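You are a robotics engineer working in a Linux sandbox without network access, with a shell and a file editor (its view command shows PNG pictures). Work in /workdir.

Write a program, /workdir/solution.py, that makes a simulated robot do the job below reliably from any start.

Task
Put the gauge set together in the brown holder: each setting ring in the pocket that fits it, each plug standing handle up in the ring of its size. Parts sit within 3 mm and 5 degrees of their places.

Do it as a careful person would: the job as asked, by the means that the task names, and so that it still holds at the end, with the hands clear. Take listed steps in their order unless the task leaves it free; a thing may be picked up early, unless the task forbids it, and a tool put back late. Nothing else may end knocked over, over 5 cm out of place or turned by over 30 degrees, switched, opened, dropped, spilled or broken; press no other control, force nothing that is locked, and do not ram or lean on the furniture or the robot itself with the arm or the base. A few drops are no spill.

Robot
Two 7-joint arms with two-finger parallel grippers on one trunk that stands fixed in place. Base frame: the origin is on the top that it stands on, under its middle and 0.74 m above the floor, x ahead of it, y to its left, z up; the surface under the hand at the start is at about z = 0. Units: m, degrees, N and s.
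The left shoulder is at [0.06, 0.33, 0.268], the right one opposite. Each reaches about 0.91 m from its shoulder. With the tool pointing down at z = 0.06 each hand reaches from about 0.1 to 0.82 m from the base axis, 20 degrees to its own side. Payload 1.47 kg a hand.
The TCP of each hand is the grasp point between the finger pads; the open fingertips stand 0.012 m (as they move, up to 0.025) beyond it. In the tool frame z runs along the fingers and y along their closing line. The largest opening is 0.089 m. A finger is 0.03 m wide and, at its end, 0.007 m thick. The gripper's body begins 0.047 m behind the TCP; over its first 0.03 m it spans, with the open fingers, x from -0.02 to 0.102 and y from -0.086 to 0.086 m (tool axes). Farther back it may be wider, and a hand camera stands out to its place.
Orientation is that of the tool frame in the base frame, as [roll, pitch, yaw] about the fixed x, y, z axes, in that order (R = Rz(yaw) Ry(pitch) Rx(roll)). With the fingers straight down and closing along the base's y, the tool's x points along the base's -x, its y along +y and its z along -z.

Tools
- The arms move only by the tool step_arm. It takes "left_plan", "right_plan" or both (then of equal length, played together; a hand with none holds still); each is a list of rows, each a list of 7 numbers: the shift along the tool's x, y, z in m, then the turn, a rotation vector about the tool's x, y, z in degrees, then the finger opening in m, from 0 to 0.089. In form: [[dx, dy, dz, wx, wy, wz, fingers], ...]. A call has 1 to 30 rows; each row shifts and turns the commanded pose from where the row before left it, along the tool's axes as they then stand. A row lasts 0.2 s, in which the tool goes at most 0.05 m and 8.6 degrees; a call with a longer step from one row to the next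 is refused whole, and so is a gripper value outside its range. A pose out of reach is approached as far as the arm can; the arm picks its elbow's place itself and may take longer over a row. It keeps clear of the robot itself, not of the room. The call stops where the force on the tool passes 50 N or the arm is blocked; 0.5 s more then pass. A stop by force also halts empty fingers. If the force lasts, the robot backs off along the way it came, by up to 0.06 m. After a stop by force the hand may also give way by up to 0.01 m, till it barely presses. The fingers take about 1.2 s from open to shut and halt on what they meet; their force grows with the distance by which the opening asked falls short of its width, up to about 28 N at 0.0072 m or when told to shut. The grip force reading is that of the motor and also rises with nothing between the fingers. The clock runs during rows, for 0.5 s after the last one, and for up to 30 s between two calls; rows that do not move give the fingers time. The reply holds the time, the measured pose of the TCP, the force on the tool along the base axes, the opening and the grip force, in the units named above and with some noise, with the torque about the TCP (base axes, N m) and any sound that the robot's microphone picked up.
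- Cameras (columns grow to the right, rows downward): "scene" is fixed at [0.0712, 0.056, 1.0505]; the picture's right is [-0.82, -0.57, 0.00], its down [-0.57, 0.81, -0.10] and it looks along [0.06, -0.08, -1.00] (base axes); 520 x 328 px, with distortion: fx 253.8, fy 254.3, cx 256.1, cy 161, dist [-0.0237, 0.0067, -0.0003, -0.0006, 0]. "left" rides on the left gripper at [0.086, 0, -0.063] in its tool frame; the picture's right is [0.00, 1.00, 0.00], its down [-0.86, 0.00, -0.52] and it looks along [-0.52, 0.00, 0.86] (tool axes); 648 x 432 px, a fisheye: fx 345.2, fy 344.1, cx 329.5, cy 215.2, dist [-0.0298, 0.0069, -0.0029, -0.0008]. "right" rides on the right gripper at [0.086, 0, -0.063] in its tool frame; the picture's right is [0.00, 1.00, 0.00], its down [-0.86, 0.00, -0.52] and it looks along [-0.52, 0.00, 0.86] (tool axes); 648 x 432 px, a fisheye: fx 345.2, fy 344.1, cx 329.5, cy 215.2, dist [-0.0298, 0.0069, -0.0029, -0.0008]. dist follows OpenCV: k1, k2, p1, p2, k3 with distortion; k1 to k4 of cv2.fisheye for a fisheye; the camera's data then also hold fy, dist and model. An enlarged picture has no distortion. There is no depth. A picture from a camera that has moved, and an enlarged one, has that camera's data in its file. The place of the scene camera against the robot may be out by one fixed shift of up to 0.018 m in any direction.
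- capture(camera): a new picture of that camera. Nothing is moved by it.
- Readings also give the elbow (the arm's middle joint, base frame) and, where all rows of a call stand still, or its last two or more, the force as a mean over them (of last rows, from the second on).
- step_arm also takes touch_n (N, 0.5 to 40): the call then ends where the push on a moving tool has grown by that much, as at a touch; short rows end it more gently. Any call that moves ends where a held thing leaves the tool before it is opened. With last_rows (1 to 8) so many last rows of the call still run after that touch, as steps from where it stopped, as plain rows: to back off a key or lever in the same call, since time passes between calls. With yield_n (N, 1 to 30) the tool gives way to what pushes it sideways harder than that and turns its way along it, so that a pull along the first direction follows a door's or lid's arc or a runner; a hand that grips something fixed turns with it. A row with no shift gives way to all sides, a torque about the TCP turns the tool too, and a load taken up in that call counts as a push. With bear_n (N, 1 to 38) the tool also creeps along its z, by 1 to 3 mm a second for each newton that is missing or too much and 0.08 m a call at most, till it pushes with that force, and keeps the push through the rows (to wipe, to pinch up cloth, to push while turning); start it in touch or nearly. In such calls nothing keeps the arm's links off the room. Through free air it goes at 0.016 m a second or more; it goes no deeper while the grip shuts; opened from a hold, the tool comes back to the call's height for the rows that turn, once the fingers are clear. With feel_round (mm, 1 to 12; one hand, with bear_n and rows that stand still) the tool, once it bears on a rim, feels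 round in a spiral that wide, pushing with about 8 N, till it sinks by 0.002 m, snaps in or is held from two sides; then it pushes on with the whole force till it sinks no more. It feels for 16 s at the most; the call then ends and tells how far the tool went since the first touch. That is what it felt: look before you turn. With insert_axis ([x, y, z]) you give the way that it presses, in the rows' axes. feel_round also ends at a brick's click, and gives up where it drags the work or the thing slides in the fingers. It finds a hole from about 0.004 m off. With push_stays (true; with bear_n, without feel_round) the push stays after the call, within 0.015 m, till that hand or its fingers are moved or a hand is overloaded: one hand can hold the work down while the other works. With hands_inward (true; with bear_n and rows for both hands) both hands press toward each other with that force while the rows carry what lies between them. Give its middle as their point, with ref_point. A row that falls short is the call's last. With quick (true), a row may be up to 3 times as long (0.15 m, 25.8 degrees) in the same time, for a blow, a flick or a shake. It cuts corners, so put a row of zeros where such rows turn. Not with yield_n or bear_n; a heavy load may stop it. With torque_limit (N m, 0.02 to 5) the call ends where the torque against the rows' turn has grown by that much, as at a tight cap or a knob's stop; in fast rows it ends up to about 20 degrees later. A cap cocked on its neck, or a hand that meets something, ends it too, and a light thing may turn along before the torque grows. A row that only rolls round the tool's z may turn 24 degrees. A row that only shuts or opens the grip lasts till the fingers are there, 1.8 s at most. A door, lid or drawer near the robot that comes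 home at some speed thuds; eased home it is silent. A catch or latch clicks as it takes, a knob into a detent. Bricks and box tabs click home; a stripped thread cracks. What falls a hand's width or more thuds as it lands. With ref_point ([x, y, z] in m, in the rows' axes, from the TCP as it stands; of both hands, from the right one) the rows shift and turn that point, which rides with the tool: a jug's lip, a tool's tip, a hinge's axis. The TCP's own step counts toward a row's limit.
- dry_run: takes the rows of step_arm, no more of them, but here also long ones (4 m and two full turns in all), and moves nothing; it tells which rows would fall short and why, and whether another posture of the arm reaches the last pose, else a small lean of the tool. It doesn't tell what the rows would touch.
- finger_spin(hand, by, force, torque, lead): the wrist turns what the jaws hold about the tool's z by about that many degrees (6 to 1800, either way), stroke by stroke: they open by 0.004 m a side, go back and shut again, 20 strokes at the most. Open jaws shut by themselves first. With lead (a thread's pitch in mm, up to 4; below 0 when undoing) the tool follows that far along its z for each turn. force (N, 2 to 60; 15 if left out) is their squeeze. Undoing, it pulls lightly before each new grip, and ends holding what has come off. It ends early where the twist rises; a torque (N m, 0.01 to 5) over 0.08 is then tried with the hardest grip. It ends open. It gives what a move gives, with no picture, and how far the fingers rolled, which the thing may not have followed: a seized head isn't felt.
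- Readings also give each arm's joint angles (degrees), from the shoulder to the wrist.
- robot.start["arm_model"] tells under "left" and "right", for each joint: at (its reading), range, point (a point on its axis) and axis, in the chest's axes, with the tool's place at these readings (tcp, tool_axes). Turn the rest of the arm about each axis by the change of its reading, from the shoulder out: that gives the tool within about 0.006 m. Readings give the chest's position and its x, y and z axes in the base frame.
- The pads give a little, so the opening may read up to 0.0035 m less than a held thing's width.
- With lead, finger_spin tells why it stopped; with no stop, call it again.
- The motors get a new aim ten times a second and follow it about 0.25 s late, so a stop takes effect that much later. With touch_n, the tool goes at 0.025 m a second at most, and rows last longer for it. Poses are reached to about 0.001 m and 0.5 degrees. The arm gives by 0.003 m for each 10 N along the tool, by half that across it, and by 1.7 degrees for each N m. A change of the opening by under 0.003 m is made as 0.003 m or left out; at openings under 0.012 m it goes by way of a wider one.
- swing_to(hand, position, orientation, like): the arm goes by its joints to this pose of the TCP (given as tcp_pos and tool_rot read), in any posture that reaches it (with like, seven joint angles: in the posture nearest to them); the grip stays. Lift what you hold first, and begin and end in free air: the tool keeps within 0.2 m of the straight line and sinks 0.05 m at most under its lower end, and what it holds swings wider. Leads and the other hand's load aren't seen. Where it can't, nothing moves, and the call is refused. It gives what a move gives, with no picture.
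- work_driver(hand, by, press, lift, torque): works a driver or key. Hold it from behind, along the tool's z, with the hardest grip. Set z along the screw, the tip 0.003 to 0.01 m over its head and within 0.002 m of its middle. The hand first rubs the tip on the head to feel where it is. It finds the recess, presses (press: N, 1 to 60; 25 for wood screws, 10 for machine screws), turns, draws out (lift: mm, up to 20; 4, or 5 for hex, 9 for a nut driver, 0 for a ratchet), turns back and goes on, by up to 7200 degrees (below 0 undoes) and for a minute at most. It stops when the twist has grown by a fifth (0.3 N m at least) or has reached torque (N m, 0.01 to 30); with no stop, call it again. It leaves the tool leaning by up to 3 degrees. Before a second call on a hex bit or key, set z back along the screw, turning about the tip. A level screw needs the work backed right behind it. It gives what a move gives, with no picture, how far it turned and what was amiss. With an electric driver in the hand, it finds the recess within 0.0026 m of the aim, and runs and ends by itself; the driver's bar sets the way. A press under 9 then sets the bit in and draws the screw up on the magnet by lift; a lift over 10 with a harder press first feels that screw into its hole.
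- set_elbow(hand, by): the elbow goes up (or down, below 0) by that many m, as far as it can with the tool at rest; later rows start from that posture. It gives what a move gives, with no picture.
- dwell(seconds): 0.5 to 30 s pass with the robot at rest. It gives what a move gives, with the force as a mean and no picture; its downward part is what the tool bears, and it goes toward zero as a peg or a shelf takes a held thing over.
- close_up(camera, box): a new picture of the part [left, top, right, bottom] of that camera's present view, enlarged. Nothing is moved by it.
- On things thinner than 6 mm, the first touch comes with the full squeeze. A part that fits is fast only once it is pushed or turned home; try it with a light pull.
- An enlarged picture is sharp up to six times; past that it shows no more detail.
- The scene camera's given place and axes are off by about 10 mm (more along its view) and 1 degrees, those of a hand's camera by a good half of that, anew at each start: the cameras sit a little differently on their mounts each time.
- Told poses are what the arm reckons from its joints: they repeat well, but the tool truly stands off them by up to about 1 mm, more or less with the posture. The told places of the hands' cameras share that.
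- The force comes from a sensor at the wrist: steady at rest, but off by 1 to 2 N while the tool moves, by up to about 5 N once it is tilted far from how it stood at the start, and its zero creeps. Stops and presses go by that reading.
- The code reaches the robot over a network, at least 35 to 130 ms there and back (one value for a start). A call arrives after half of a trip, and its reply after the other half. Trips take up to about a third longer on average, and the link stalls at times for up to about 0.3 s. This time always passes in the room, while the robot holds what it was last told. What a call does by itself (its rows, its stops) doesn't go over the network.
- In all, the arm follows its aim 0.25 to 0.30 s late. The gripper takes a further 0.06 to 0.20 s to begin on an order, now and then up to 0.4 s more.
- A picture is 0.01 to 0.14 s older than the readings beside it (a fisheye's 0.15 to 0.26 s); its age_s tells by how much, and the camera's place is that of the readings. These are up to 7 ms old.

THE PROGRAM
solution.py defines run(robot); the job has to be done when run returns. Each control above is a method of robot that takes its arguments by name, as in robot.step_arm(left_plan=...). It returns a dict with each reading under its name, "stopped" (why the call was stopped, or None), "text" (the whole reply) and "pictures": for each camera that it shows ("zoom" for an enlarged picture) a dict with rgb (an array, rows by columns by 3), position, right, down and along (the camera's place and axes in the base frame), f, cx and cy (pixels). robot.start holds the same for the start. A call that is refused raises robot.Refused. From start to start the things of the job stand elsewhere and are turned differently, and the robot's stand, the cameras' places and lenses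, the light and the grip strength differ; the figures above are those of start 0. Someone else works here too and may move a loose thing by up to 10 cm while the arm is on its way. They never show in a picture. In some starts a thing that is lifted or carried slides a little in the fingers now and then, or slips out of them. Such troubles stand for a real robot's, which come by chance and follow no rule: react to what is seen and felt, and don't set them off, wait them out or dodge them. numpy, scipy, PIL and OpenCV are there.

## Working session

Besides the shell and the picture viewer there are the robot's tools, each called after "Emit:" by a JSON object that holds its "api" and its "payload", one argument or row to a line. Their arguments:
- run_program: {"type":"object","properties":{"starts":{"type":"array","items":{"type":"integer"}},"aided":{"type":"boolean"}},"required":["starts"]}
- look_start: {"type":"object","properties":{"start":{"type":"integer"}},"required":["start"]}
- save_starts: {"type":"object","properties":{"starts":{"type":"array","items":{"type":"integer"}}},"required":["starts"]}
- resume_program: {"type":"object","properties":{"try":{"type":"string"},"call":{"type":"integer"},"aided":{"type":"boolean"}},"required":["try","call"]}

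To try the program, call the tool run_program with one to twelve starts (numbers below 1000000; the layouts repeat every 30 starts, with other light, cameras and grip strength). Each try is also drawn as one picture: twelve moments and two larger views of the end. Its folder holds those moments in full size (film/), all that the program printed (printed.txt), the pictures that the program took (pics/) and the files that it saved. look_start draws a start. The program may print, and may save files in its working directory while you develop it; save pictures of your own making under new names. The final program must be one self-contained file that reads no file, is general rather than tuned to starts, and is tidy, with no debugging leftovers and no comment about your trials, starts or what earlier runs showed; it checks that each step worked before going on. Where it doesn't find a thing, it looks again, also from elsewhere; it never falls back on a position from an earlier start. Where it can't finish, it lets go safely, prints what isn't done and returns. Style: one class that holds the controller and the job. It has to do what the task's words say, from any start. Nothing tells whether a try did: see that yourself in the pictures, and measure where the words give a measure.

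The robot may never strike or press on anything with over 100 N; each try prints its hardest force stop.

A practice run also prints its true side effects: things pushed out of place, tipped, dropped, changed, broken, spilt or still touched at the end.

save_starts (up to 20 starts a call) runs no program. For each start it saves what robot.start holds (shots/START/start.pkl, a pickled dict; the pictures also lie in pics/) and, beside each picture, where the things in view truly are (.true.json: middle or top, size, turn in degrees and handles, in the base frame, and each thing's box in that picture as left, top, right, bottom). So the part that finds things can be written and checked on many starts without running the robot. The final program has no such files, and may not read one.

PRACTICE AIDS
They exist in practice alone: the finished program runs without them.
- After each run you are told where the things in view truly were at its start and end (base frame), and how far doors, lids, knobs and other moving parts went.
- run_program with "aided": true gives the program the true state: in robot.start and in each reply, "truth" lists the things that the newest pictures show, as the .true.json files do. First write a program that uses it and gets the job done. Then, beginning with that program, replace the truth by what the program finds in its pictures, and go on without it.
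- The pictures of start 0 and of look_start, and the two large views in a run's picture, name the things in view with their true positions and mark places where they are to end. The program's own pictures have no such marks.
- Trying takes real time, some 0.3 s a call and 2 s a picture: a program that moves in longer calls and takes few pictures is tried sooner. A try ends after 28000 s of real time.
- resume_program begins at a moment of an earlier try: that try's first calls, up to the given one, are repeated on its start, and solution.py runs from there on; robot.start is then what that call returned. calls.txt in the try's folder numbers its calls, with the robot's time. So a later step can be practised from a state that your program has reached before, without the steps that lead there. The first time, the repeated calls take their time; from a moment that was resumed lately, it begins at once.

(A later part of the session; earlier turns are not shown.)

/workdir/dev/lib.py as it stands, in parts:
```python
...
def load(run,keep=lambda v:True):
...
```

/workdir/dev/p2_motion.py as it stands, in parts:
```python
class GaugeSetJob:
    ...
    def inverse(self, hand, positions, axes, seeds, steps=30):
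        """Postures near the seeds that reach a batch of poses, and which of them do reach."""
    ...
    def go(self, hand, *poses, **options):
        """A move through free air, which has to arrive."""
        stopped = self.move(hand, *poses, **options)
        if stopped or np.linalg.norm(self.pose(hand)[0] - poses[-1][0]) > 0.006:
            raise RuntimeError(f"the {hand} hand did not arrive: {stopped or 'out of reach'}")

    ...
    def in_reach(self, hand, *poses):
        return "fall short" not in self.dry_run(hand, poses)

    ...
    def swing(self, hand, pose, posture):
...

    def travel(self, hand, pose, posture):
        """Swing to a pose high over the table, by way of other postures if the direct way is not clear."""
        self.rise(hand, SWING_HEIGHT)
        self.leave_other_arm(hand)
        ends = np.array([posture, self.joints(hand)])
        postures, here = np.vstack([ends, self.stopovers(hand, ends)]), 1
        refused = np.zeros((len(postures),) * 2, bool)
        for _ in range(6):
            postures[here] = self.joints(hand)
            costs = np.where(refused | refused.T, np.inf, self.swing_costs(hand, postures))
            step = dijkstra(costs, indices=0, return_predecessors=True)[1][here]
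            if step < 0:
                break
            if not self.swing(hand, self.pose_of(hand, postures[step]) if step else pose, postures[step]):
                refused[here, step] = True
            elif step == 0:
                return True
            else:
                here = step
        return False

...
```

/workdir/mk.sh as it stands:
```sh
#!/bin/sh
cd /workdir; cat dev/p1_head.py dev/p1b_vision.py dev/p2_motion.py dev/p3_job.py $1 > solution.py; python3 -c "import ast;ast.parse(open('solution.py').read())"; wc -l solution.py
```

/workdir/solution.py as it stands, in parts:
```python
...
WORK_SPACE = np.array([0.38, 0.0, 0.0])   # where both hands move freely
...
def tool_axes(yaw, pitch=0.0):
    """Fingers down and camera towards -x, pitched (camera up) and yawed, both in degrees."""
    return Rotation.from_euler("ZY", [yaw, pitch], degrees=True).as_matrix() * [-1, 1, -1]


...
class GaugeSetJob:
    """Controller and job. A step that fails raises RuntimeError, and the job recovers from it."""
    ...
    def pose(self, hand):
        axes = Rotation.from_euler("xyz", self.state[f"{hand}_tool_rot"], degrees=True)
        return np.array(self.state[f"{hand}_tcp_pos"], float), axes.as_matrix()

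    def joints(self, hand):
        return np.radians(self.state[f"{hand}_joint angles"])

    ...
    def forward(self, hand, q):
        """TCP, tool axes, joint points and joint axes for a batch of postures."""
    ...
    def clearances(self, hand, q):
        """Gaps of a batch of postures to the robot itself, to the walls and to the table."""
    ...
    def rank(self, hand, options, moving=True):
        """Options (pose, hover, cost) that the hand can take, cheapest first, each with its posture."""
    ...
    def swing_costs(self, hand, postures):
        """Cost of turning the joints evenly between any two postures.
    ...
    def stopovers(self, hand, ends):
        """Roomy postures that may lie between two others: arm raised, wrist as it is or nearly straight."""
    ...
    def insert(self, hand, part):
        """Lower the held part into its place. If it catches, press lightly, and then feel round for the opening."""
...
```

```bash
cd /workdir; cat > tmp/s314.py <<'E'
import pickle, sys, numpy as np
sys.path.insert(0,'/workdir')
import solution as S
from types import SimpleNamespace as R
st=pickle.load(open('shots/314/start.pkl','rb'))
for k in st:
    if k not in('pictures','arm_model','text'): print(k,st[k])
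j=S.GaugeSetJob(R(start=st))
h='left'
ends=np.array([S.PARKED,j.joints(h)])
print(np.round(j.clearances(h,ends),3))
p=np.vstack([ends,j.stopovers(h,ends)])
print(len(p))
print(np.round(j.swing_costs(h,p)[:2],1))
q=np.linspace(ends[1],ends[0],16)
print(np.round(np.c_[j.forward(h,q)[0],np.array(j.clearances(h,q)).T],3))
E
python3 tmp/s314.py; ls shots | tr '\n' ' '
```

```text
stopped None
time 0.0
left_tcp_pos [0.367, 0.5359, 0.337]
left_tool_rot [180.0, 0.0, 180.0]
left_contact_force [0.0, 0.0, 0.0]
left_ft_torque [0.0, 0.0, 0.0]
left_width 0.0888
left_grip_force 0.1
left_joint angles [-49.3, -21.7, 12.5, 119.9, 4.7, 81.4, 141.7]
left_elbow [0.0291, 0.2759, 0.5589]
right_tcp_pos [0.3906, 0.0327, 0.2893]
right_tool_rot [-179.9, -0.1, 179.9]
right_contact_force [0.0, 0.0, 0.0]
right_ft_torque [0.0, 0.0, 0.0]
right_width 0.0888
right_grip_force 0.2
right_joint angles [43.5, 2.4, 4.3, 104.0, -0.2, 73.7, -132.1]
right_elbow [0.1039, -0.2828, 0.5592]
chest position [-0.0002, 0.0004, 0.2679]
chest axes [[1.0, 0.0004, 0.0], [-0.0004, 1.0, 0.0], [0.0, 0.0, 1.0]]
[[ 0.193  0.171]
 [ 0.082 -0.045]
 [ 0.427  0.292]]
18
[[0.  inf 1.6 3.6 2.7 1.7 4.  3.6 2.5 1.  3.9 3.5 1.5 3.6 2.6 1.5 4.  3.6]
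 [inf 0.  inf inf inf inf inf inf inf inf inf inf inf inf inf inf inf inf]]
[[ 0.367  0.536  0.337  0.171 -0.045  0.292]
 [ 0.371  0.521  0.347  0.173 -0.051  0.302]
 [ 0.375  0.505  0.357  0.174 -0.065  0.312]
 [ 0.377  0.489  0.367  0.176 -0.068  0.322]
 [ 0.379  0.474  0.376  0.177 -0.046  0.331]
 [ 0.379  0.458  0.386  0.179 -0.022  0.341]
 [ 0.378  0.443  0.395  0.18  -0.022  0.35 ]
 [ 0.376  0.428  0.404  0.182 -0.038  0.359]
 [ 0.373  0.414  0.413  0.183 -0.039  0.368]
 [ 0.369  0.4    0.422  0.185 -0.021  0.377]
 [ 0.365  0.386  0.431  0.186 -0.     0.386]
 [ 0.359  0.374  0.44   0.188  0.023  0.394]
 [ 0.353  0.362  0.448  0.189  0.048  0.403]
 [ 0.346  0.35   0.456  0.19   0.066  0.411]
 [ 0.338  0.34   0.464  0.192  0.073  0.419]
 [ 0.33   0.33   0.472  0.193  0.082  0.427]]
0 1 10 11 12 13 14 15 16 17 18 19 2 20 21 22 23 24 25 26 27 28 29 3 314 4 5 6 7 8 9 
```

```bash
cd /workdir; cat > tmp/s_all.py <<'E'
import pickle, sys, numpy as np, glob, os
sys.path.insert(0,'/workdir')
import solution as S
from types import SimpleNamespace as R
for n in sorted(int(os.path.basename(d)) for d in glob.glob('shots/*')):
    st=pickle.load(open(f'shots/{n}/start.pkl','rb'))
    j=S.GaugeSetJob(R(start=st))
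    out=[]
    for h in S.HANDS:
        ends=np.array([S.PARKED,j.joints(h)])
        p=np.vstack([ends,j.stopovers(h,ends)])
        c=j.swing_costs(h,p)
        d=S.dijkstra(c,indices=0)[1]
        out.append(f"{h[0]} {np.round(j.pose(h)[0],2)} walls {j.clearances(h,ends)[1][1]:.3f} d {d:.1f}")
    print(n,n%30,*out)
E
python3 tmp/s_all.py; grep -n "wall" dev/*.py | head -30; ls tmp | head -100
```

```text
0 0 r [ 0.37 -0.13  0.35] walls 0.074 d 3.7 l [0.44 0.26 0.28] walls 0.081 d 4.1
1 1 r [ 0.43 -0.16  0.27] walls 0.065 d 4.1 l [0.36 0.14 0.34] walls 0.160 d 3.7
2 2 r [ 0.39 -0.04  0.32] walls 0.150 d 3.6 l [0.49 0.44 0.28] walls -0.030 d 4.4
3 3 r [ 0.42 -0.18  0.29] walls 0.041 d 4.0 l [0.45 0.12 0.29] walls 0.166 d 3.8
4 4 r [ 0.39 -0.05  0.35] walls 0.146 d 3.6 l [0.39 0.24 0.33] walls 0.098 d 4.0
5 5 r [ 0.36 -0.14  0.33] walls 0.063 d 3.7 l [0.4  0.24 0.32] walls 0.141 d 3.9
6 6 r [ 0.44 -0.14  0.29] walls 0.089 d 4.1 l [0.42 0.2  0.29] walls 0.158 d 3.9
7 7 r [ 0.49 -0.41  0.25] walls 0.062 d 4.3 l [0.39 0.06 0.32] walls 0.226 d 3.6
8 8 r [ 0.41 -0.22  0.33] walls 0.009 d 4.0 l [0.36 0.15 0.34] walls 0.147 d 3.7
9 9 r [ 0.43 -0.18  0.3 ] walls 0.042 d 4.0 l [0.47 0.27 0.24] walls 0.080 d 4.3
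10 10 r [ 0.37 -0.14  0.34] walls 0.068 d 3.7 l [0.36 0.16 0.34] walls 0.152 d 3.7
11 11 r [ 0.37 -0.13  0.32] walls 0.068 d 3.7 l [0.47 0.17 0.25] walls 0.147 d 4.2
12 12 r [ 0.35 -0.17  0.34] walls 0.039 d 3.7 l [0.43 0.18 0.29] walls 0.174 d 3.9
13 13 r [ 0.43 -0.18  0.26] walls 0.050 d 4.1 l [0.44 0.15 0.24] walls 0.174 d 3.9
14 14 r [0.46 0.08 0.28] walls 0.157 d 3.7 l [0.44 0.47 0.26] walls -0.053 d 4.1
15 15 r [0.46 0.   0.27] walls 0.149 d 3.7 l [0.38 0.52 0.35] walls -0.063 d 5.4
16 16 r [ 0.38 -0.07  0.29] walls 0.133 d 3.7 l [0.41 0.22 0.26] walls 0.086 d 4.0
17 17 r [ 0.42 -0.2   0.31] walls 0.020 d 4.0 l [0.44 0.15 0.29] walls 0.175 d 3.8
18 18 r [ 0.41 -0.29  0.35] walls -0.022 d 4.0 l [0.38 0.1  0.34] walls 0.208 d 3.7
19 19 r [ 0.46 -0.01  0.28] walls 0.149 d 3.7 l [0.42 0.41 0.27] walls 0.004 d 4.0
20 20 r [ 0.43 -0.18  0.29] walls 0.047 d 4.0 l [0.43 0.16 0.28] walls 0.179 d 3.9
21 21 r [ 0.46 -0.41  0.24] walls 0.066 d 4.2 l [0.46 0.02 0.26] walls 0.150 d 3.7
22 22 r [ 0.25 -0.68  0.35] walls -0.208 d 3.4 l [0.46 0.01 0.26] walls 0.149 d 3.7
23 23 r [ 0.45 -0.11  0.29] walls 0.155 d 3.8 l [0.37 0.28 0.32] walls 0.079 d 3.9
24 24 r [ 0.37 -0.28  0.33] walls -0.040 d 3.9 l [0.45 0.12 0.26] walls 0.165 d 3.9
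25 25 r [ 0.37 -0.13  0.32] walls 0.073 d 3.7 l [0.37 0.28 0.35] walls 0.091 d 3.9
26 26 r [ 0.46 -0.01  0.29] walls 0.149 d 3.7 l [0.48 0.45 0.25] walls -0.037 d 4.2
27 27 r [ 0.43 -0.17  0.25] walls 0.060 d 4.1 l [0.37 0.13 0.35] walls 0.168 d 3.7
28 28 r [ 0.44 -0.15  0.29] walls 0.082 d 4.1 l [0.4  0.22 0.31] walls 0.138 d 3.9
29 29 r [ 0.39 -0.24  0.34] walls -0.010 d 3.9 l [0.38 0.08 0.35] walls 0.229 d 3.6
314 14 r [0.39 0.03 0.29] walls 0.184 d 3.6 l [0.37 0.54 0.34] walls -0.045 d inf
dev/p2_motion.py:81:        """Gaps of a batch of postures to the robot itself, to the walls and to the table."""
dev/p2_motion.py:96:        return robot, (self.wall_gap(outline) - margin).min(axis=1), (outline[..., 2] - margin).min(axis=1)
dev/p2_motion.py:106:    def wall_gap(self, points):
dev/p2_motion.py:107:        """Distance of points from the walls, and from the far left corner with its notice board."""
dev/p2_motion.py:114:        robot, walls, _ = self.clearances(hand, q)
dev/p2_motion.py:123:        cost += 9 * np.clip(1 - walls / 0.04, 0, None) ** 2
dev/p2_motion.py:124:        return np.where((robot > -0.012) & (walls > -0.01), cost, np.inf)
dev/p2_motion.py:254:        A way is barred if it nears the walls or the things, and dear if it nears the robot or strays far.
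dev/p2_motion.py:261:        robot, walls, table, sink = np.minimum(gaps[:, [0, -1]].min(axis=1), enough) - gaps.min(axis=1)
dev/p2_motion.py:266:        costs[i, j] = costs[j, i] = np.where((walls > 0.004) | (table > 0.025), np.inf, cost)
dev/p2_motion.py:276:        robot, walls, table = self.clearances(hand, postures)
dev/p2_motion.py:277:        return postures[(robot > 0.02) & (walls > 0.03) & (table > 0.12)]
dev/p2_motion.py:404:        """Mark where a view shows the bare table. The walls are taken to stand at its edges."""
dev/p3_job.py:78:            seeds = sorted((s for s in seeds if s.score > least and self.wall_gap(s.middle) > 0 and not self.is_known(s)
D.pkl
D2.pkl
V.pkl
a.png
b.png
cat.py
chains.pkl
dev_bak1
dev_bak2
dev_bak3
dev_bak4
dev_bak5
dev_bak6
e1.py
e2.py
e3.py
e4.py
e60.py
e61.py
e62.py
e63.py
e64.py
e65.py
e66.py
h_before_foot.py
iks.pkl
lay.py
m0.png
m12.png
m16.png
m4.png
m8.png
mont.py
mount0.npy
o1.txt
o2.txt
p1b_old.py
s314.py
s_all.py
show.py
slips.py
t1.py
t10.py
t11.py
t12.py
t13.py
t14.py
t15.py
t16.py
t17.py
t18.py
t19.py
t2.py
t20.py
t21.py
t22.py
t23.py
t24.py
t25.py
t26.py
t27.py
t28.py
t29.py
t3.py
t30.py
t31.py
t32.py
t33.py
t34.py
t35.py
t36.py
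t37.py
t38.py
t39.py
t4.py
t40.py
t41.py
t42.py
t43.py
t44.py
t45.py
t46.py
t47.py
t48.py
t49.py
t5.py
t50.py
t51.py
t52.py
t53.py
t54.py
t55.py
t6.py
t7.py
t8.py
t9.py
v_before_foot.py
```

View /workdir/runs/029_start314/pics/000_left.png

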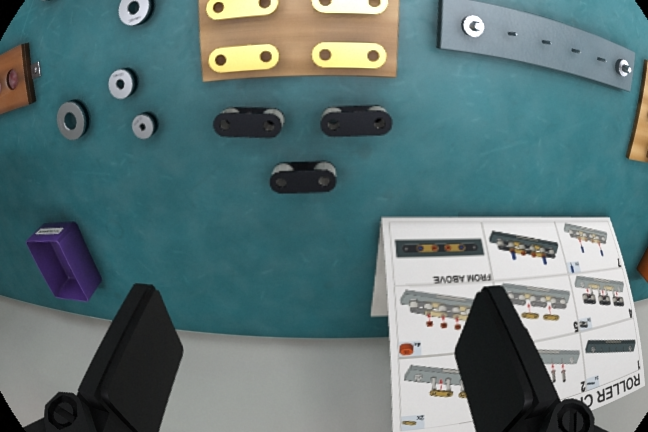

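Emit:
{"api": "save_starts", "payload": {
  "starts": [1022,1052,1082,1112,1142,1172,1202,1232,1034,1064,1094,1124,1154,1184,1214,1244,1035,1065,1095,1125]
}}

```text
shots/1022: start.pkl, pics/000_scene.true.json, pics/000_right.true.json, pics/000_left.true.json
shots/1052: start.pkl, pics/000_scene.true.json, pics/000_right.true.json, pics/000_left.true.json
shots/1082: start.pkl, pics/000_scene.true.json, pics/000_right.true.json, pics/000_left.true.json
shots/1112: start.pkl, pics/000_scene.true.json, pics/000_right.true.json, pics/000_left.true.json
shots/1142: start.pkl, pics/000_scene.true.json, pics/000_right.true.json, pics/000_left.true.json
shots/1172: start.pkl, pics/000_scene.true.json, pics/000_right.true.json, pics/000_left.true.json
shots/1202: start.pkl, pics/000_scene.true.json, pics/000_right.true.json, pics/000_left.true.json
shots/1232: start.pkl, pics/000_scene.true.json, pics/000_right.true.json, pics/000_left.true.json
shots/1034: start.pkl, pics/000_scene.true.json, pics/000_right.true.json, pics/000_left.true.json
shots/1064: start.pkl, pics/000_scene.true.json, pics/000_right.true.json, pics/000_left.true.json
shots/1094: start.pkl, pics/000_scene.true.json, pics/000_right.true.json, pics/000_left.true.json
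shots/1124: start.pkl, pics/000_scene.true.json, pics/000_right.true.json, pics/000_left.true.json
shots/1154: start.pkl, pics/000_scene.true.json, pics/000_right.true.json, pics/000_left.true.json
shots/1184: start.pkl, pics/000_scene.true.json, pics/000_right.true.json, pics/000_left.true.json
shots/1214: start.pkl, pics/000_scene.true.json, pics/000_right.true.json, pics/000_left.true.json
shots/1244: start.pkl, pics/000_scene.true.json, pics/000_right.true.json, pics/000_left.true.json
shots/1035: start.pkl, pics/000_scene.true.json, pics/000_right.true.json, pics/000_left.true.json
shots/1065: start.pkl, pics/000_scene.true.json, pics/000_right.true.json, pics/000_left.true.json
shots/1095: start.pkl, pics/000_scene.true.json, pics/000_right.true.json, pics/000_left.true.json
shots/1125: start.pkl, pics/000_scene.true.json, pics/000_right.true.json, pics/000_left.true.json
```

Emit:
{"api": "save_starts", "payload": {
  "starts": [1155,1185,1215,1245,1038,1068,1098,1128,1158,1042,1072,1102,1132,1162,1192,1222,1252,1044,1074,1104]
}}

```text
shots/1155: start.pkl, pics/000_scene.true.json, pics/000_right.true.json, pics/000_left.true.json
shots/1185: start.pkl, pics/000_scene.true.json, pics/000_right.true.json, pics/000_left.true.json
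shots/1215: start.pkl, pics/000_scene.true.json, pics/000_right.true.json, pics/000_left.true.json
shots/1245: start.pkl, pics/000_scene.true.json, pics/000_right.true.json, pics/000_left.true.json
shots/1038: start.pkl, pics/000_scene.true.json, pics/000_right.true.json, pics/000_left.true.json
shots/1068: start.pkl, pics/000_scene.true.json, pics/000_right.true.json, pics/000_left.true.json
shots/1098: start.pkl, pics/000_scene.true.json, pics/000_right.true.json, pics/000_left.true.json
shots/1128: start.pkl, pics/000_scene.true.json, pics/000_right.true.json, pics/000_left.true.json
shots/1158: start.pkl, pics/000_scene.true.json, pics/000_right.true.json, pics/000_left.true.json
shots/1042: start.pkl, pics/000_scene.true.json, pics/000_right.true.json, pics/000_left.true.json
shots/1072: start.pkl, pics/000_scene.true.json, pics/000_right.true.json, pics/000_left.true.json
shots/1102: start.pkl, pics/000_scene.true.json, pics/000_right.true.json, pics/000_left.true.json
shots/1132: start.pkl, pics/000_scene.true.json, pics/000_right.true.json, pics/000_left.true.json
shots/1162: start.pkl, pics/000_scene.true.json, pics/000_right.true.json, pics/000_left.true.json
shots/1192: start.pkl, pics/000_scene.true.json, pics/000_right.true.json, pics/000_left.true.json
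shots/1222: start.pkl, pics/000_scene.true.json, pics/000_right.true.json, pics/000_left.true.json
shots/1252: start.pkl, pics/000_scene.true.json, pics/000_right.true.json, pics/000_left.true.json
shots/1044: start.pkl, pics/000_scene.true.json, pics/000_right.true.json, pics/000_left.true.json
shots/1074: start.pkl, pics/000_scene.true.json, pics/000_right.true.json, pics/000_left.true.json
shots/1104: start.pkl, pics/000_scene.true.json, pics/000_right.true.json, pics/000_left.true.json
```

Emit:
{"api": "save_starts", "payload": {
  "starts": [1134,1164,1046,1076,1106,1136,1166,1196,1049,1079,1109,1139,1039,1069,1099,1129,1027,1057,1087,1117]
}}

```text
shots/1134: start.pkl, pics/000_scene.true.json, pics/000_right.true.json, pics/000_left.true.json
shots/1164: start.pkl, pics/000_scene.true.json, pics/000_right.true.json, pics/000_left.true.json
shots/1046: start.pkl, pics/000_scene.true.json, pics/000_right.true.json, pics/000_left.true.json
shots/1076: start.pkl, pics/000_scene.true.json, pics/000_right.true.json, pics/000_left.true.json
shots/1106: start.pkl, pics/000_scene.true.json, pics/000_right.true.json, pics/000_left.true.json
shots/1136: start.pkl, pics/000_scene.true.json, pics/000_right.true.json, pics/000_left.true.json
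shots/1166: start.pkl, pics/000_scene.true.json, pics/000_right.true.json, pics/000_left.true.json
shots/1196: start.pkl, pics/000_scene.true.json, pics/000_right.true.json, pics/000_left.true.json
shots/1049: start.pkl, pics/000_scene.true.json, pics/000_right.true.json, pics/000_left.true.json
shots/1079: start.pkl, pics/000_scene.true.json, pics/000_right.true.json, pics/000_left.true.json
shots/1109: start.pkl, pics/000_scene.true.json, pics/000_right.true.json, pics/000_left.true.json
shots/1139: start.pkl, pics/000_scene.true.json, pics/000_right.true.json, pics/000_left.true.json
shots/1039: start.pkl, pics/000_scene.true.json, pics/000_right.true.json, pics/000_left.true.json
shots/1069: start.pkl, pics/000_scene.true.json, pics/000_right.true.json, pics/000_left.true.json
shots/1099: start.pkl, pics/000_scene.true.json, pics/000_right.true.json, pics/000_left.true.json
shots/1129: start.pkl, pics/000_scene.true.json, pics/000_right.true.json, pics/000_left.true.json
shots/1027: start.pkl, pics/000_scene.true.json, pics/000_right.true.json, pics/000_left.true.json
shots/1057: start.pkl, pics/000_scene.true.json, pics/000_right.true.json, pics/000_left.true.json
shots/1087: start.pkl, pics/000_scene.true.json, pics/000_right.true.json, pics/000_left.true.json
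shots/1117: start.pkl, pics/000_scene.true.json, pics/000_right.true.json, pics/000_left.true.json
```

Emit:
{"api": "save_starts", "payload": {
  "starts": [1041,1071,1101,1131,1028,1058,1088,1118,1037,1067,1097,1127,1020,1021,1023,1024,1025,1026,1029,1030]
}}

```text
shots/1041: start.pkl, pics/000_scene.true.json, pics/000_right.true.json, pics/000_left.true.json
shots/1071: start.pkl, pics/000_scene.true.json, pics/000_right.true.json, pics/000_left.true.json
shots/1101: start.pkl, pics/000_scene.true.json, pics/000_right.true.json, pics/000_left.true.json
shots/1131: start.pkl, pics/000_scene.true.json, pics/000_right.true.json, pics/000_left.true.json
shots/1028: start.pkl, pics/000_scene.true.json, pics/000_right.true.json, pics/000_left.true.json
shots/1058: start.pkl, pics/000_scene.true.json, pics/000_right.true.json, pics/000_left.true.json
shots/1088: start.pkl, pics/000_scene.true.json, pics/000_right.true.json, pics/000_left.true.json
shots/1118: start.pkl, pics/000_scene.true.json, pics/000_right.true.json, pics/000_left.true.json
shots/1037: start.pkl, pics/000_scene.true.json, pics/000_right.true.json, pics/000_left.true.json
shots/1067: start.pkl, pics/000_scene.true.json, pics/000_right.true.json, pics/000_left.true.json
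shots/1097: start.pkl, pics/000_scene.true.json, pics/000_right.true.json, pics/000_left.true.json
shots/1127: start.pkl, pics/000_scene.true.json, pics/000_right.true.json, pics/000_left.true.json
shots/1020: start.pkl, pics/000_scene.true.json, pics/000_right.true.json, pics/000_left.true.json
shots/1021: start.pkl, pics/000_scene.true.json, pics/000_right.true.json, pics/000_left.true.json
shots/1023: start.pkl, pics/000_scene.true.json, pics/000_right.true.json, pics/000_left.true.json
shots/1024: start.pkl, pics/000_scene.true.json, pics/000_right.true.json, pics/000_left.true.json
shots/1025: start.pkl, pics/000_scene.true.json, pics/000_right.true.json, pics/000_left.true.json
shots/1026: start.pkl, pics/000_scene.true.json, pics/000_right.true.json, pics/000_left.true.json
shots/1029: start.pkl, pics/000_scene.true.json, pics/000_right.true.json, pics/000_left.true.json
shots/1030: start.pkl, pics/000_scene.true.json, pics/000_right.true.json, pics/000_left.true.json
```

```bash
cd /workdir; cat > tmp/s_all2.py <<'E'
import pickle, sys, numpy as np, glob, os
sys.path.insert(0,'/workdir')
import solution as S
from types import SimpleNamespace as R
def route(j,h,goal):
    ends=np.array([goal,j.joints(h)])
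    p=np.vstack([ends,j.stopovers(h,ends)])
    return S.dijkstra(j.swing_costs(h,p),indices=0)[1]
def first_options(j):
    h='right';camera=j.camera[h];options=[]
    for yaw,cost in zip((165,180,195),(0.5,0,0.5)):
        axes=S.tool_axes(yaw,3); position=np.array([0.22,-0.06,0])-axes@(camera.offset+0.4*camera.along)
        options.append(R(pose=(position,axes),hover=position,cost=cost))
    return j.rank(h,options)[:4]
for n in sorted((int(os.path.basename(d)) for d in glob.glob('shots/*')),key=lambda n:(n%30,n)):
    st=pickle.load(open(f'shots/{n}/start.pkl','rb'))
    j=S.GaugeSetJob(R(start=st))
    out=[];bad=False
    for h in S.HANDS:
        d=route(j,h,S.PARKED); w=j.clearances(h,j.joints(h)[None])[1][0]
        out.append(f"{h[0]} {np.round(j.pose(h)[0],2)} w {w:.3f} d {d:.1f}")
        bad|=d>5
    f=[round(route(j,'right',o.posture),1) for o in first_options(j)]
    if bad or f[0]>8: print(n,n%30,*out,*f)
E
python3 tmp/s_all2.py
```

```text
314 14 r [0.39 0.03 0.29] w 0.184 d 3.6 l [0.37 0.54 0.34] w -0.045 d inf 4.2 4.0 4.5 6.5
1124 14 r [0.53 0.03 0.26] w 0.081 d 3.8 l [0.38 0.52 0.33] w -0.059 d 5.6 4.5 4.3 4.6 6.5
1154 14 r [0.46 0.07 0.26] w 0.154 d 3.7 l [0.37 0.54 0.35] w -0.048 d inf 4.3 4.1 4.6 6.5
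1214 14 r [0.39 0.05 0.29] w 0.193 d 3.6 l [0.35 0.5  0.3 ] w -0.031 d inf 4.2 4.0 4.5 6.5
1244 14 r [0.46 0.03 0.35] w 0.150 d 3.7 l [0.39 0.51 0.32] w -0.061 d inf 4.4 4.2 4.7 7.3
15 15 r [0.46 0.   0.27] w 0.149 d 3.7 l [0.38 0.52 0.35] w -0.063 d 5.4 4.3 4.1 4.5 6.4
1127 17 r [ 0.55 -0.34  0.25] w 0.005 d 6.1 l [0.43 0.18 0.26] w 0.176 d 3.9 5.0 4.8 5.2 9.5
1098 18 r [ 0.55 -0.28  0.24] w 0.020 d 6.1 l [0.45 0.1  0.26] w 0.161 d 3.8 4.9 4.8 5.1 9.5
1166 26 r [ 0.46 -0.01  0.33] w 0.150 d 3.7 l [0.38 0.51 0.3 ] w -0.061 d 5.3 4.4 4.2 4.6 6.5
```

```bash
cd /workdir; cp -r dev tmp/dev_bak7; python3 - <<'E'
p='dev/p2_motion.py'
s=open(p).read()
old='''    def travel(self, hand, pose, posture):
'''
new='''    def leave_walls(self, hand):
        """Draw a hand that is close to the walls straight in toward the middle; returns whether it moved."""
        position, axes = self.aim[hand]
        inner = (position + (WORK_SPACE - position) * [1, 1, 0] / 3, axes)
        if self.clearances(hand, self.joints(hand)[None])[1] > 0.02 or not self.in_reach(hand, inner):
            return False
        self.go(hand, inner, step=0.025)
        return True

    def travel(self, hand, pose, posture):
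'''
assert s.count(old)==1
s=s.replace(old,new)
old='''            if step < 0:
                break
            if not self.swing('''
new='''            if step < 0:
                if not self.leave_walls(hand):
                    break
            elif not self.swing('''
assert s.count(old)==1
s=s.replace(old,new)
open(p,'w').write(s)
E
./mk.sh; grep -n "WORK_SPACE" solution.py; awk 'length>120' solution.py
cat > tmp/s_all3.py <<'E'
import pickle, sys, numpy as np, glob, os
sys.path.insert(0,'/workdir')
import solution as S
from types import SimpleNamespace as R
def route(j,h,q):
    ends=np.array([S.PARKED,q])
    p=np.vstack([ends,j.stopovers(h,ends)])
    return S.dijkstra(j.swing_costs(h,p),indices=0)[1]
for n,h in [(314,'left'),(1124,'left'),(1154,'left'),(1214,'left'),(1244,'left'),(15,'left'),(1166,'left'),(1127,'right'),(1098,'right'),(22,'right'),(24,'right'),(18,'right')]:
    st=pickle.load(open(f'shots/{n}/start.pkl','rb'))
    j=S.GaugeSetJob(R(start=st))
    q=j.joints(h); p,a=j.pose(h); out=[]
    for k in range(3):
        out.append(f"{np.round(p,2)} w {j.clearances(h,q[None])[1][0]:.3f} d {route(j,h,q):.1f} |")
        g=p+(S.WORK_SPACE-p)*[1,1,0]/3
        for t in np.linspace(0.2,1,5):
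            q=j.inverse(h,(p+t*(g-p))[None],a[None],q[None])[0][0]
        p=g
    print(n,h,*out)
E
python3 tmp/s_all3.py
```

```text
1689 solution.py
69:WORK_SPACE = np.array([0.38, 0.0, 0.0])   # where both hands move freely
381:    axes *= np.sign(np.sum(axes * (WORK_SPACE - centres), axis=1, keepdims=True) + 1e-9)
860:        inner = (position + (WORK_SPACE - position) * [1, 1, 0] / 3, axes)
314 left [0.37 0.54 0.34] w -0.045 d inf | [0.37 0.36 0.34] w 0.055 d 4.0 | [0.37 0.24 0.34] w 0.174 d 4.2 |
1124 left [0.38 0.52 0.33] w -0.059 d 5.6 | [0.38 0.34 0.33] w 0.069 d 4.0 | [0.38 0.23 0.33] w 0.183 d 4.2 |
1154 left [0.37 0.54 0.35] w -0.048 d inf | [0.37 0.36 0.35] w 0.054 d 4.0 | [0.38 0.24 0.35] w 0.173 d 4.2 |
1214 left [0.35 0.5  0.3 ] w -0.031 d inf | [0.36 0.33 0.3 ] w 0.079 d 4.0 | [0.37 0.22 0.3 ] w 0.190 d 4.2 |
1244 left [0.39 0.51 0.32] w -0.061 d inf | [0.39 0.34 0.32] w 0.074 d 4.1 | [0.38 0.23 0.32] w 0.186 d 4.3 |
15 left [0.38 0.52 0.35] w -0.063 d 5.4 | [0.38 0.35 0.35] w 0.064 d 4.0 | [0.38 0.23 0.35] w 0.180 d 4.2 |
1166 left [0.38 0.51 0.3 ] w -0.061 d 5.3 | [0.38 0.34 0.3 ] w 0.069 d 4.0 | [0.38 0.23 0.3 ] w 0.184 d 4.3 |
1127 right [ 0.55 -0.34  0.25] w 0.005 d 6.1 | [ 0.49 -0.23  0.25] w 0.028 d 4.4 | [ 0.46 -0.15  0.25] w 0.045 d 4.3 |
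1098 right [ 0.55 -0.28  0.24] w 0.020 d 6.1 | [ 0.49 -0.18  0.24] w 0.036 d 4.4 | [ 0.45 -0.12  0.24] w 0.051 d 4.4 |
22 right [ 0.25 -0.68  0.35] w -0.208 d 3.4 | [ 0.3  -0.45  0.35] w 0.018 d 3.7 | [ 0.32 -0.3   0.35] w 0.170 d 4.0 |
24 right [ 0.37 -0.28  0.33] w -0.040 d 3.9 | [ 0.37 -0.19  0.33] w -0.000 d 3.8 | [ 0.37 -0.13  0.33] w 0.037 d 3.8 |
18 right [ 0.41 -0.29  0.35] w -0.022 d 4.0 | [ 0.4  -0.19  0.35] w 0.012 d 3.9 | [ 0.39 -0.13  0.35] w 0.045 d 3.9 |
```

Emit:
{"api": "run_program", "payload": {
  "starts": [314,1154,1214,1244,320,321,322,323,324,325]
}}

```text
start 314: the program ran to its end; ended at 643 s after 498 calls; force stops 0; side effects: none; picture: runs/035_start314/film.png
truly, at the start (base frame, m): setting ring middle [0.385, 0.31, 0.009], turned -55.0 degrees; setting plug middle [0.321, -0.377, 0.043], turned -88.0 degrees; setting ring middle [0.326, 0.286, 0.009], turned -87.0 degrees; setting plug middle [0.324, -0.477, 0.043], turned -88.0 degrees; setting ring middle [0.234, 0.315, 0.009], turned 96.0 degrees; setting plug middle [0.32, -0.331, 0.043], turned -88.0 degrees; setting ring middle [0.154, 0.165, 0.009], turned -80.0 degrees; setting plug middle [0.522, -0.244, 0.035], turned -97.0 degrees; setting ring middle [0.362, 0.186, 0.009], turned 3.0 degrees; setting plug middle [0.394, -0.105, 0.035], turned 63.0 degrees; outer plate middle [0.315, 0.561, 0.022], turned -90.0 degrees; inner link middle [0.39, 0.57, 0.015], turned -87.0 degrees; outer plate middle [0.315, 0.449, 0.022], turned -90.0 degrees; inner link middle [0.39, 0.45, 0.015], turned -94.0 degrees; outer plate middle [0.255, 0.561, 0.022], turned -90.0 degrees; inner link middle [0.46, 0.51, 0.015], turned -88.0 degrees
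truly, at the end (base frame, m): setting ring middle [0.275, 0.064, 0.021], turned -100.0 degrees; setting plug middle [0.275, 0.064, 0.047], turned -15.0 degrees; setting ring middle [0.275, 0.009, 0.021], turned -147.0 degrees; setting plug middle [0.275, 0.01, 0.047], turned 15.0 degrees; setting ring middle [0.275, -0.051, 0.021], turned 51.0 degrees; setting plug middle [0.275, -0.051, 0.047], turned -45.0 degrees; setting ring middle [0.275, -0.119, 0.021], turned -78.0 degrees; setting plug middle [0.275, -0.119, 0.047], turned -59.0 degrees; setting ring middle [0.275, -0.192, 0.021], turned -57.0 degrees; setting plug middle [0.275, -0.192, 0.047], turned 45.0 degrees
All rings and plugs are in place.

start 1154: the program ran to its end; ended at 644 s after 505 calls; force stops 0; side effects: none; picture: runs/035_start1154/film.png
truly, at the start (base frame, m): setting ring middle [0.385, 0.31, 0.009], turned -55.0 degrees; setting plug middle [0.321, -0.377, 0.043], turned -88.0 degrees; setting ring middle [0.326, 0.286, 0.009], turned -87.0 degrees; setting plug middle [0.324, -0.477, 0.043], turned -88.0 degrees; setting ring middle [0.234, 0.315, 0.009], turned 96.0 degrees; setting plug middle [0.32, -0.331, 0.043], turned -88.0 degrees; setting ring middle [0.154, 0.165, 0.009], turned -80.0 degrees; setting plug middle [0.522, -0.244, 0.035], turned -97.0 degrees; setting ring middle [0.362, 0.186, 0.009], turned 3.0 degrees; setting plug middle [0.394, -0.105, 0.035], turned 63.0 degrees; stock tub middle [0.6, 0.075, 0.03], turned -87.0 degrees; outer plate middle [0.315, 0.561, 0.022], turned -90.0 degrees; inner link middle [0.39, 0.57, 0.015], turned -87.0 degrees; outer plate middle [0.315, 0.449, 0.022], turned -90.0 degrees;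 inner link middle [0.39, 0.45, 0.015], turned -94.0 degrees; inner link middle [0.46, 0.51, 0.015], turned -88.0 degrees
truly, at the end (base frame, m): setting ring middle [0.275, 0.064, 0.021], turned -100.0 degrees; setting plug middle [0.275, 0.064, 0.047], turned -45.0 degrees; setting ring middle [0.275, 0.009, 0.021], turned -147.0 degrees; setting plug middle [0.276, 0.009, 0.047], turned -15.0 degrees; setting ring middle [0.275, -0.052, 0.021], turned 51.0 degrees; setting plug middle [0.275, -0.052, 0.047], turned -45.0 degrees; setting ring middle [0.275, -0.119, 0.021], turned -36.0 degrees; setting plug middle [0.275, -0.118, 0.047], turned -60.0 degrees; setting ring middle [0.275, -0.192, 0.021], turned -11.0 degrees; setting plug middle [0.275, -0.192, 0.047], turned 45.0 degrees
Trouble with the 20 mm ring: it is no longer where it was.
All rings and plugs are in place.

start 1214: the program ran to its end; ended at 663 s after 490 calls; force stops 0; side effects: none; picture: runs/035_start1214/film.png
truly, at the start (base frame, m): setting ring middle [0.385, 0.31, 0.009], turned -55.0 degrees; setting plug middle [0.321, -0.377, 0.043], turned -88.0 degrees; setting ring middle [0.326, 0.286, 0.009], turned -87.0 degrees; setting plug middle [0.324, -0.477, 0.043], turned -88.0 degrees; setting ring middle [0.234, 0.315, 0.009], turned 96.0 degrees; setting plug middle [0.32, -0.331, 0.043], turned -88.0 degrees; setting ring middle [0.154, 0.165, 0.009], turned -80.0 degrees; setting plug middle [0.522, -0.244, 0.035], turned -97.0 degrees; setting ring middle [0.362, 0.186, 0.009], turned 3.0 degrees; setting plug middle [0.394, -0.105, 0.035], turned 63.0 degrees; outer plate middle [0.315, 0.449, 0.022], turned -90.0 degrees; outer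 plate middle [0.315, 0.561, 0.022], turned -90.0 degrees; inner link middle [0.39, 0.45, 0.015], turned -94.0 degrees; inner link middle [0.39, 0.57, 0.015], turned -87.0 degrees; outer plate middle [0.255, 0.449, 0.022], turned -90.0 degrees; outer plate middle [0.255, 0.561, 0.022], turned -90.0 degrees
truly, at the end (base frame, m): setting ring middle [0.275, 0.064, 0.021], turned -100.0 degrees; setting plug middle [0.275, 0.064, 0.047], turned -15.0 degrees; setting ring middle [0.275, 0.009, 0.021], turned -147.0 degrees; setting plug middle [0.275, 0.009, 0.047], turned 16.0 degrees; setting ring middle [0.274, -0.052, 0.021], turned 90.0 degrees; setting plug middle [0.274, -0.052, 0.047], turned -45.0 degrees; setting ring middle [0.276, -0.119, 0.021], turned -94.0 degrees; setting plug middle [0.276, -0.119, 0.047], turned -60.0 degrees; setting ring middle [0.275, -0.192, 0.021], turned -58.0 degrees; setting plug middle [0.275, -0.192, 0.047], turned 45.0 degrees
Trouble with the 16 mm ring: it is no longer where it was.
All rings and plugs are in place.

start 1244: the program ran to its end; ended at 648 s after 481 calls; force stops 0; side effects: none; picture: runs/035_start1244/film.png
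truly, at the start (base frame, m): setting ring middle [0.385, 0.31, 0.009], turned -55.0 degrees; setting plug middle [0.321, -0.377, 0.043], turned -88.0 degrees; setting ring middle [0.326, 0.286, 0.009], turned -87.0 degrees; setting plug middle [0.324, -0.477, 0.043], turned -88.0 degrees; setting ring middle [0.234, 0.315, 0.009], turned 96.0 degrees; setting plug middle [0.32, -0.331, 0.043], turned -88.0 degrees; setting ring middle [0.154, 0.165, 0.009], turned -80.0 degrees; setting plug middle [0.522, -0.244, 0.035], turned -97.0 degrees; setting ring middle [0.362, 0.186, 0.009], turned 3.0 degrees; setting plug middle [0.394, -0.105, 0.035], turned 63.0 degrees; inner link middle [0.39, 0.45, 0.015], turned -94.0 degrees; inner link middle [0.39, 0.57, 0.015], turned -87.0 degrees; outer plate middle [0.315, 0.561, 0.022], turned -90.0 degrees; inner link middle [0.46, 0.51, 0.015], turned -88.0 degrees; outer plate middle [0.315, 0.449, 0.022], turned -90.0 degrees; outer plate middle [0.255, 0.561, 0.022], turned -90.0 degrees
truly, at the end (base frame, m): setting ring middle [0.275, 0.064, 0.021], turned -100.0 degrees; setting plug middle [0.275, 0.063, 0.047], turned -16.0 degrees; setting ring middle [0.275, 0.009, 0.021], turned -147.0 degrees; setting plug middle [0.275, 0.009, 0.047], turned 14.0 degrees; setting ring middle [0.276, -0.052, 0.021], turned 5.0 degrees; setting plug middle [0.276, -0.052, 0.047], turned -45.0 degrees; setting ring middle [0.275, -0.118, 0.021], turned -95.0 degrees; setting plug middle [0.275, -0.118, 0.047], turned -60.0 degrees; setting ring middle [0.275, -0.192, 0.021], turned -58.0 degrees; setting plug middle [0.275, -0.192, 0.047], turned 45.0 degrees
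Trouble with the 16 mm ring: it is no longer where it was.
All rings and plugs are in place.

start 320: the program ran to its end; ended at 618 s after 471 calls; force stops 0; side effects: none; picture: runs/035_start320/film.png
truly, at the start (base frame, m): setting ring middle [0.381, -0.059, 0.009], turned -154.0 degrees; setting plug middle [0.436, -0.304, 0.043], turned -89.0 degrees; setting ring middle [0.33, -0.129, 0.009], turned 13.0 degrees; setting plug middle [0.437, -0.404, 0.043], turned -89.0 degrees; setting ring middle [0.442, -0.129, 0.009], turned -104.0 degrees; setting plug middle [0.436, -0.258, 0.043], turned -89.0 degrees; setting ring middle [0.018, 0.103, 0.009], turned -83.0 degrees; setting plug middle [0.37, -0.337, 0.035], turned -31.0 degrees; setting ring middle [0.336, 0.148, 0.009], turned 90.0 degrees; setting plug middle [0.357, -0.43, 0.035], turned 51.0 degrees; gauge stand middle [0.437, -0.354, 0.012], turned -89.0 degrees; stock tub middle [0.55, 0.075, 0.03], turned -87.0 degrees; inner link middle [0.34, 0.45, 0.015], turned -94.0 degrees; outer plate middle [0.265, 0.449, 0.022], turned -90.0 degrees
truly, at the end (base frame, m): setting ring middle [0.225, 0.064, 0.021], turned -123.0 degrees; setting plug middle [0.225, 0.064, 0.047], turned -16.0 degrees; setting ring middle [0.226, 0.009, 0.021], turned 43.0 degrees; setting plug middle [0.226, 0.009, 0.047], turned 16.0 degrees; setting ring middle [0.225, -0.052, 0.021], turned -76.0 degrees; setting plug middle [0.225, -0.052, 0.047], turned -45.0 degrees; setting ring middle [0.225, -0.119, 0.021], turned 66.0 degrees; setting plug middle [0.225, -0.119, 0.047], turned 0.0 degrees; setting ring middle [0.225, -0.191, 0.021], turned 62.0 degrees; setting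 plug middle [0.225, -0.191, 0.047], turned 105.0 degrees
All rings and plugs are in place.

start 321: the program ran to its end; ended at 591 s after 461 calls; force stops 0; side effects: none; picture: runs/035_start321/film.png
truly, at the start (base frame, m): setting ring middle [0.066, -0.064, 0.009], turned -61.0 degrees; setting plug middle [0.372, -0.522, 0.043], turned -97.0 degrees; setting ring middle [0.164, 0.109, 0.009], turned 5.0 degrees; setting plug middle [0.361, -0.622, 0.043], turned -97.0 degrees; setting ring middle [0.491, 0.013, 0.009], turned -112.0 degrees; setting plug middle [0.377, -0.477, 0.043], turned -97.0 degrees; setting ring middle [0.19, -0.165, 0.009], turned 51.0 degrees; setting plug middle [0.357, -0.239, 0.035], turned 95.0 degrees; setting ring middle [0.324, -0.021, 0.009], turned 179.0 degrees; setting plug middle [0.474, -0.437, 0.035], turned -5.0 degrees; inner link middle [0.39, 0.25, 0.015], turned -94.0 degrees; outer plate middle [0.315, 0.249, 0.022], turned -90.0 degrees; outer plate middle [0.255, 0.249, 0.022], turned -90.0 degrees; inner link middle [0.46, 0.31, 0.015], turned -88.0 degrees; stock tub middle [0.6, -0.125, 0.03], turned -87.0 degrees; plate rest middle [0.285, 0.305, 0.01], turned -90.0 degrees
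truly, at the end (base frame, m): setting ring middle [0.275, -0.137, 0.021], turned -45.0 degrees; setting plug middle [0.275, -0.137, 0.047], turned -30.0 degrees; setting ring middle [0.275, -0.191, 0.021], turned -10.0 degrees; setting plug middle [0.275, -0.191, 0.047], turned -75.0 degrees; setting ring middle [0.275, -0.252, 0.021], turned -141.0 degrees; setting plug middle [0.275, -0.252, 0.047], turned -45.0 degrees; setting ring middle [0.275, -0.32, 0.021], turned -19.0 degrees; setting plug middle [0.275, -0.32, 0.047], turned 76.0 degrees; setting ring middle [0.275, -0.391, 0.021], turned 105.0 degrees; setting plug middle [0.275, -0.391, 0.047], turned -15.0 degrees
All rings and plugs are in place.

start 322: the program ran to its end; ended at 675 s after 501 calls; force stops 0; side effects: none; picture: runs/035_start322/film.png
truly, at the start (base frame, m): setting ring middle [0.047, -0.093, 0.009], turned 167.0 degrees; setting plug middle [0.44, -0.521, 0.043], turned -106.0 degrees; setting ring middle [0.091, 0.093, 0.009], turned 2.0 degrees; setting plug middle [0.413, -0.617, 0.043], turned -106.0 degrees; setting ring middle [0.416, -0.269, 0.009], turned -74.0 degrees; setting plug middle [0.453, -0.476, 0.043], turned -106.0 degrees; setting ring middle [0.454, -0.112, 0.009], turned -140.0 degrees; setting plug middle [0.274, -0.454, 0.041], turned -166.0 degrees; setting ring middle [0.348, 0.116, 0.009], turned -176.0 degrees; setting plug middle [0.188, -0.482, 0.035], turned -179.0 degrees; gauge stand middle [0.427, -0.569, 0.012], turned -106.0 degrees; inner link middle [0.39, 0.25, 0.015], turned -94.0 degrees; outer plate middle [0.315, 0.249, 0.022], turned -90.0 degrees; outer plate middle [0.255, 0.249, 0.022],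 turned -90.0 degrees; stock tub middle [0.6, -0.125, 0.03], turned -87.0 degrees; inner link middle [0.46, 0.31, 0.015], turned -88.0 degrees
truly, at the end (base frame, m): setting ring middle [0.276, -0.136, 0.021], turned 134.0 degrees; setting plug middle [0.276, -0.136, 0.047], turned -32.0 degrees; setting ring middle [0.276, -0.191, 0.021], turned -88.0 degrees; setting plug middle [0.276, -0.191, 0.047], turned -30.0 degrees; setting ring middle [0.275, -0.252, 0.021], turned -53.0 degrees; setting plug middle [0.275, -0.252, 0.047], turned -45.0 degrees; setting ring middle [0.275, -0.319, 0.021], turned 176.0 degrees; setting plug middle [0.275, -0.319, 0.047], turned -135.0 degrees; setting ring middle [0.276, -0.392, 0.021], turned 109.0 degrees; setting plug middle [0.276, -0.392, 0.047], turned -166.0 degrees
Trouble with the 8 mm plug: the right hand did not arrive: stopped in row 10 (right hand): the held thing left the tool; the commanded pose is now the measured one.
All rings and plugs are in place.

start 323: the program ran to its end; ended at 596 s after 466 calls; force stops 0; side effects: none; picture: runs/035_start323/film.png
truly, at the start (base frame, m): setting ring middle [0.393, 0.267, 0.009], turned -169.0 degrees; setting plug middle [0.365, -0.393, 0.043], turned -86.0 degrees; setting ring middle [0.447, 0.107, 0.009], turned 171.0 degrees; setting plug middle [0.373, -0.492, 0.043], turned -86.0 degrees; setting ring middle [0.069, 0.088, 0.009], turned -44.0 degrees; setting plug middle [0.362, -0.347, 0.043], turned -86.0 degrees; setting ring middle [0.4, -0.149, 0.009], turned -56.0 degrees; setting plug middle [0.187, -0.298, 0.035], turned 163.0 degrees; setting ring middle [0.248, 0.18, 0.009], turned 84.0 degrees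; setting plug middle [0.501, -0.357, 0.035], turned 94.0 degrees; inner link middle [0.46, 0.46, 0.015], turned -88.0 degrees; inner link middle [0.39, 0.4, 0.015], turned -94.0 degrees; outer plate middle [0.315, 0.399, 0.022], turned -90.0 degrees; inner link middle [0.39, 0.52, 0.015], turned -87.0 degrees; outer plate middle [0.315, 0.511, 0.022], turned -90.0 degrees; outer plate middle [0.255, 0.399, 0.022], turned -90.0 degrees
truly, at the end (base frame, m): setting ring middle [0.275, 0.014, 0.021], turned 146.0 degrees; setting plug middle [0.275, 0.014, 0.047], turned -30.0 degrees; setting ring middle [0.276, -0.041, 0.021], turned 142.0 degrees; setting plug middle [0.276, -0.041, 0.047], turned -15.0 degrees; setting ring middle [0.275, -0.102, 0.021], turned -14.0 degrees; setting plug middle [0.275, -0.102, 0.047], turned -45.0 degrees; setting ring middle [0.275, -0.169, 0.021], turned -41.0 degrees; setting plug middle [0.275, -0.169, 0.047], turned 180.0 degrees; setting ring middle [0.276, -0.242, 0.021], turned 40.0 degrees; setting plug middle [0.276, -0.242, 0.047], turned 135.0 degrees
All rings and plugs are in place.

start 324: the program ran to its end; ended at 767 s after 569 calls; force stops 0; side effects: none; picture: runs/035_start324/film.png
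truly, at the start (base frame, m): setting ring middle [0.088, -0.15, 0.009], turned -178.0 degrees; setting plug middle [0.436, -0.323, 0.043], turned -61.0 degrees; setting ring middle [0.491, -0.121, 0.009], turned -61.0 degrees; setting plug middle [0.485, -0.41, 0.043], turned -61.0 degrees; setting ring middle [0.365, 0.194, 0.009], turned 1.0 degrees; setting plug middle [0.414, -0.283, 0.043], turned -61.0 degrees; setting ring middle [0.134, -0.024, 0.009], turned -48.0 degrees; setting plug middle [0.443, -0.557, 0.035], turned 59.0 degrees; setting ring middle [0.391, -0.109, 0.009], turned -39.0 degrees; setting plug middle [0.2, -0.544, 0.035], turned 152.0 degrees; stock tub middle [0.6, -0.025, 0.03], turned -87.0 degrees; gauge stand middle [0.461, -0.367, 0.012], turned -61.0 degrees; inner link middle [0.39, 0.35, 0.015], turned -94.0 degrees; outer plate middle [0.315, 0.349, 0.022], turned -90.0 degrees; outer plate middle [0.255, 0.349, 0.022], turned -90.0 degrees; inner link middle [0.46, 0.41, 0.015], turned -88.0 degrees
truly, at the end (base frame, m): setting ring middle [0.275, -0.036, 0.021], turned 166.0 degrees; setting plug middle [0.275, -0.036, 0.047], turned -16.0 degrees; setting ring middle [0.275, -0.091, 0.021], turned -58.0 degrees; setting plug middle [0.275, -0.091, 0.047], turned -74.0 degrees; setting ring middle [0.275, -0.152, 0.021], turned -10.0 degrees; setting plug middle [0.275, -0.152, 0.047], turned 133.0 degrees; setting ring middle [0.275, -0.218, 0.021], turned -17.0 degrees; setting plug middle [0.275, -0.218, 0.047], turned 134.0 degrees; setting ring middle [0.275, -0.292, 0.021], turned -41.0 degrees; setting plug middle [0.274, -0.292, 0.047], turned -165.0 degrees
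Trouble with the 16 mm ring: the left hand did not arrive: stopped in row 6 (left hand): the held thing left the tool; the commanded pose is now the measured one.
Trouble with the 16 mm plug: the right hand did not arrive: stopped in row 8 (right hand): the held thing left the tool; the commanded pose is now the measured one.
Trouble with the 25 mm plug: the right hand did not arrive: stopped in row 12 (right hand): the held thing left the tool; the commanded pose is now the measured one.
All rings and plugs are in place.

start 325: the program ran to its end; ended at 651 s after 462 calls; force stops 0; side effects: none; picture: runs/035_start325/film.png
truly, at the start (base frame, m): setting ring middle [0.273, 0.289, 0.009], turned -17.0 degrees; setting plug middle [0.26, -0.348, 0.043], turned -89.0 degrees; setting ring middle [0.362, 0.008, 0.009], turned 98.0 degrees; setting plug middle [0.263, -0.448, 0.043], turned -89.0 degrees; setting ring middle [0.385, -0.169, 0.009], turned 36.0 degrees; setting plug middle [0.259, -0.302, 0.043], turned -89.0 degrees; setting ring middle [0.443, 0.078, 0.009], turned -38.0 degrees; setting plug middle [0.355, -0.331, 0.035], turned -85.0 degrees; setting ring middle [0.067, 0.139, 0.009], turned 72.0 degrees; setting plug middle [0.572, -0.233, 0.035], turned -121.0 degrees; inner link middle [0.39, 0.45, 0.015], turned -94.0 degrees; outer plate middle [0.315, 0.449, 0.022], turned -90.0 degrees; outer plate middle [0.255, 0.449, 0.022], turned -90.0 degrees; inner link middle [0.46, 0.51, 0.015], turned -88.0 degrees; plate rest middle [0.285, 0.505, 0.01], turned -90.0 degrees; stock tub middle [0.6, 0.075, 0.03], turned -87.0 degrees
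truly, at the end (base frame, m): setting ring middle [0.276, 0.064, 0.021], turned -46.0 degrees; setting plug middle [0.276, 0.064, 0.047], turned -1.0 degrees; setting ring middle [0.275, 0.009, 0.021], turned 9.0 degrees; setting plug middle [0.275, 0.009, 0.047], turned 15.0 degrees; setting ring middle [0.276, -0.052, 0.021], turned 66.0 degrees; setting plug middle [0.276, -0.051, 0.047], turned -76.0 degrees; setting ring middle [0.276, -0.118, 0.021], turned -68.0 degrees; setting plug middle [0.276, -0.118, 0.047], turned -60.0 degrees; setting ring middle [0.276, -0.192, 0.021], turned 42.0 degrees; setting plug middle [0.276, -0.192, 0.047], turned -90.0 degrees
All rings and plugs are in place.
```

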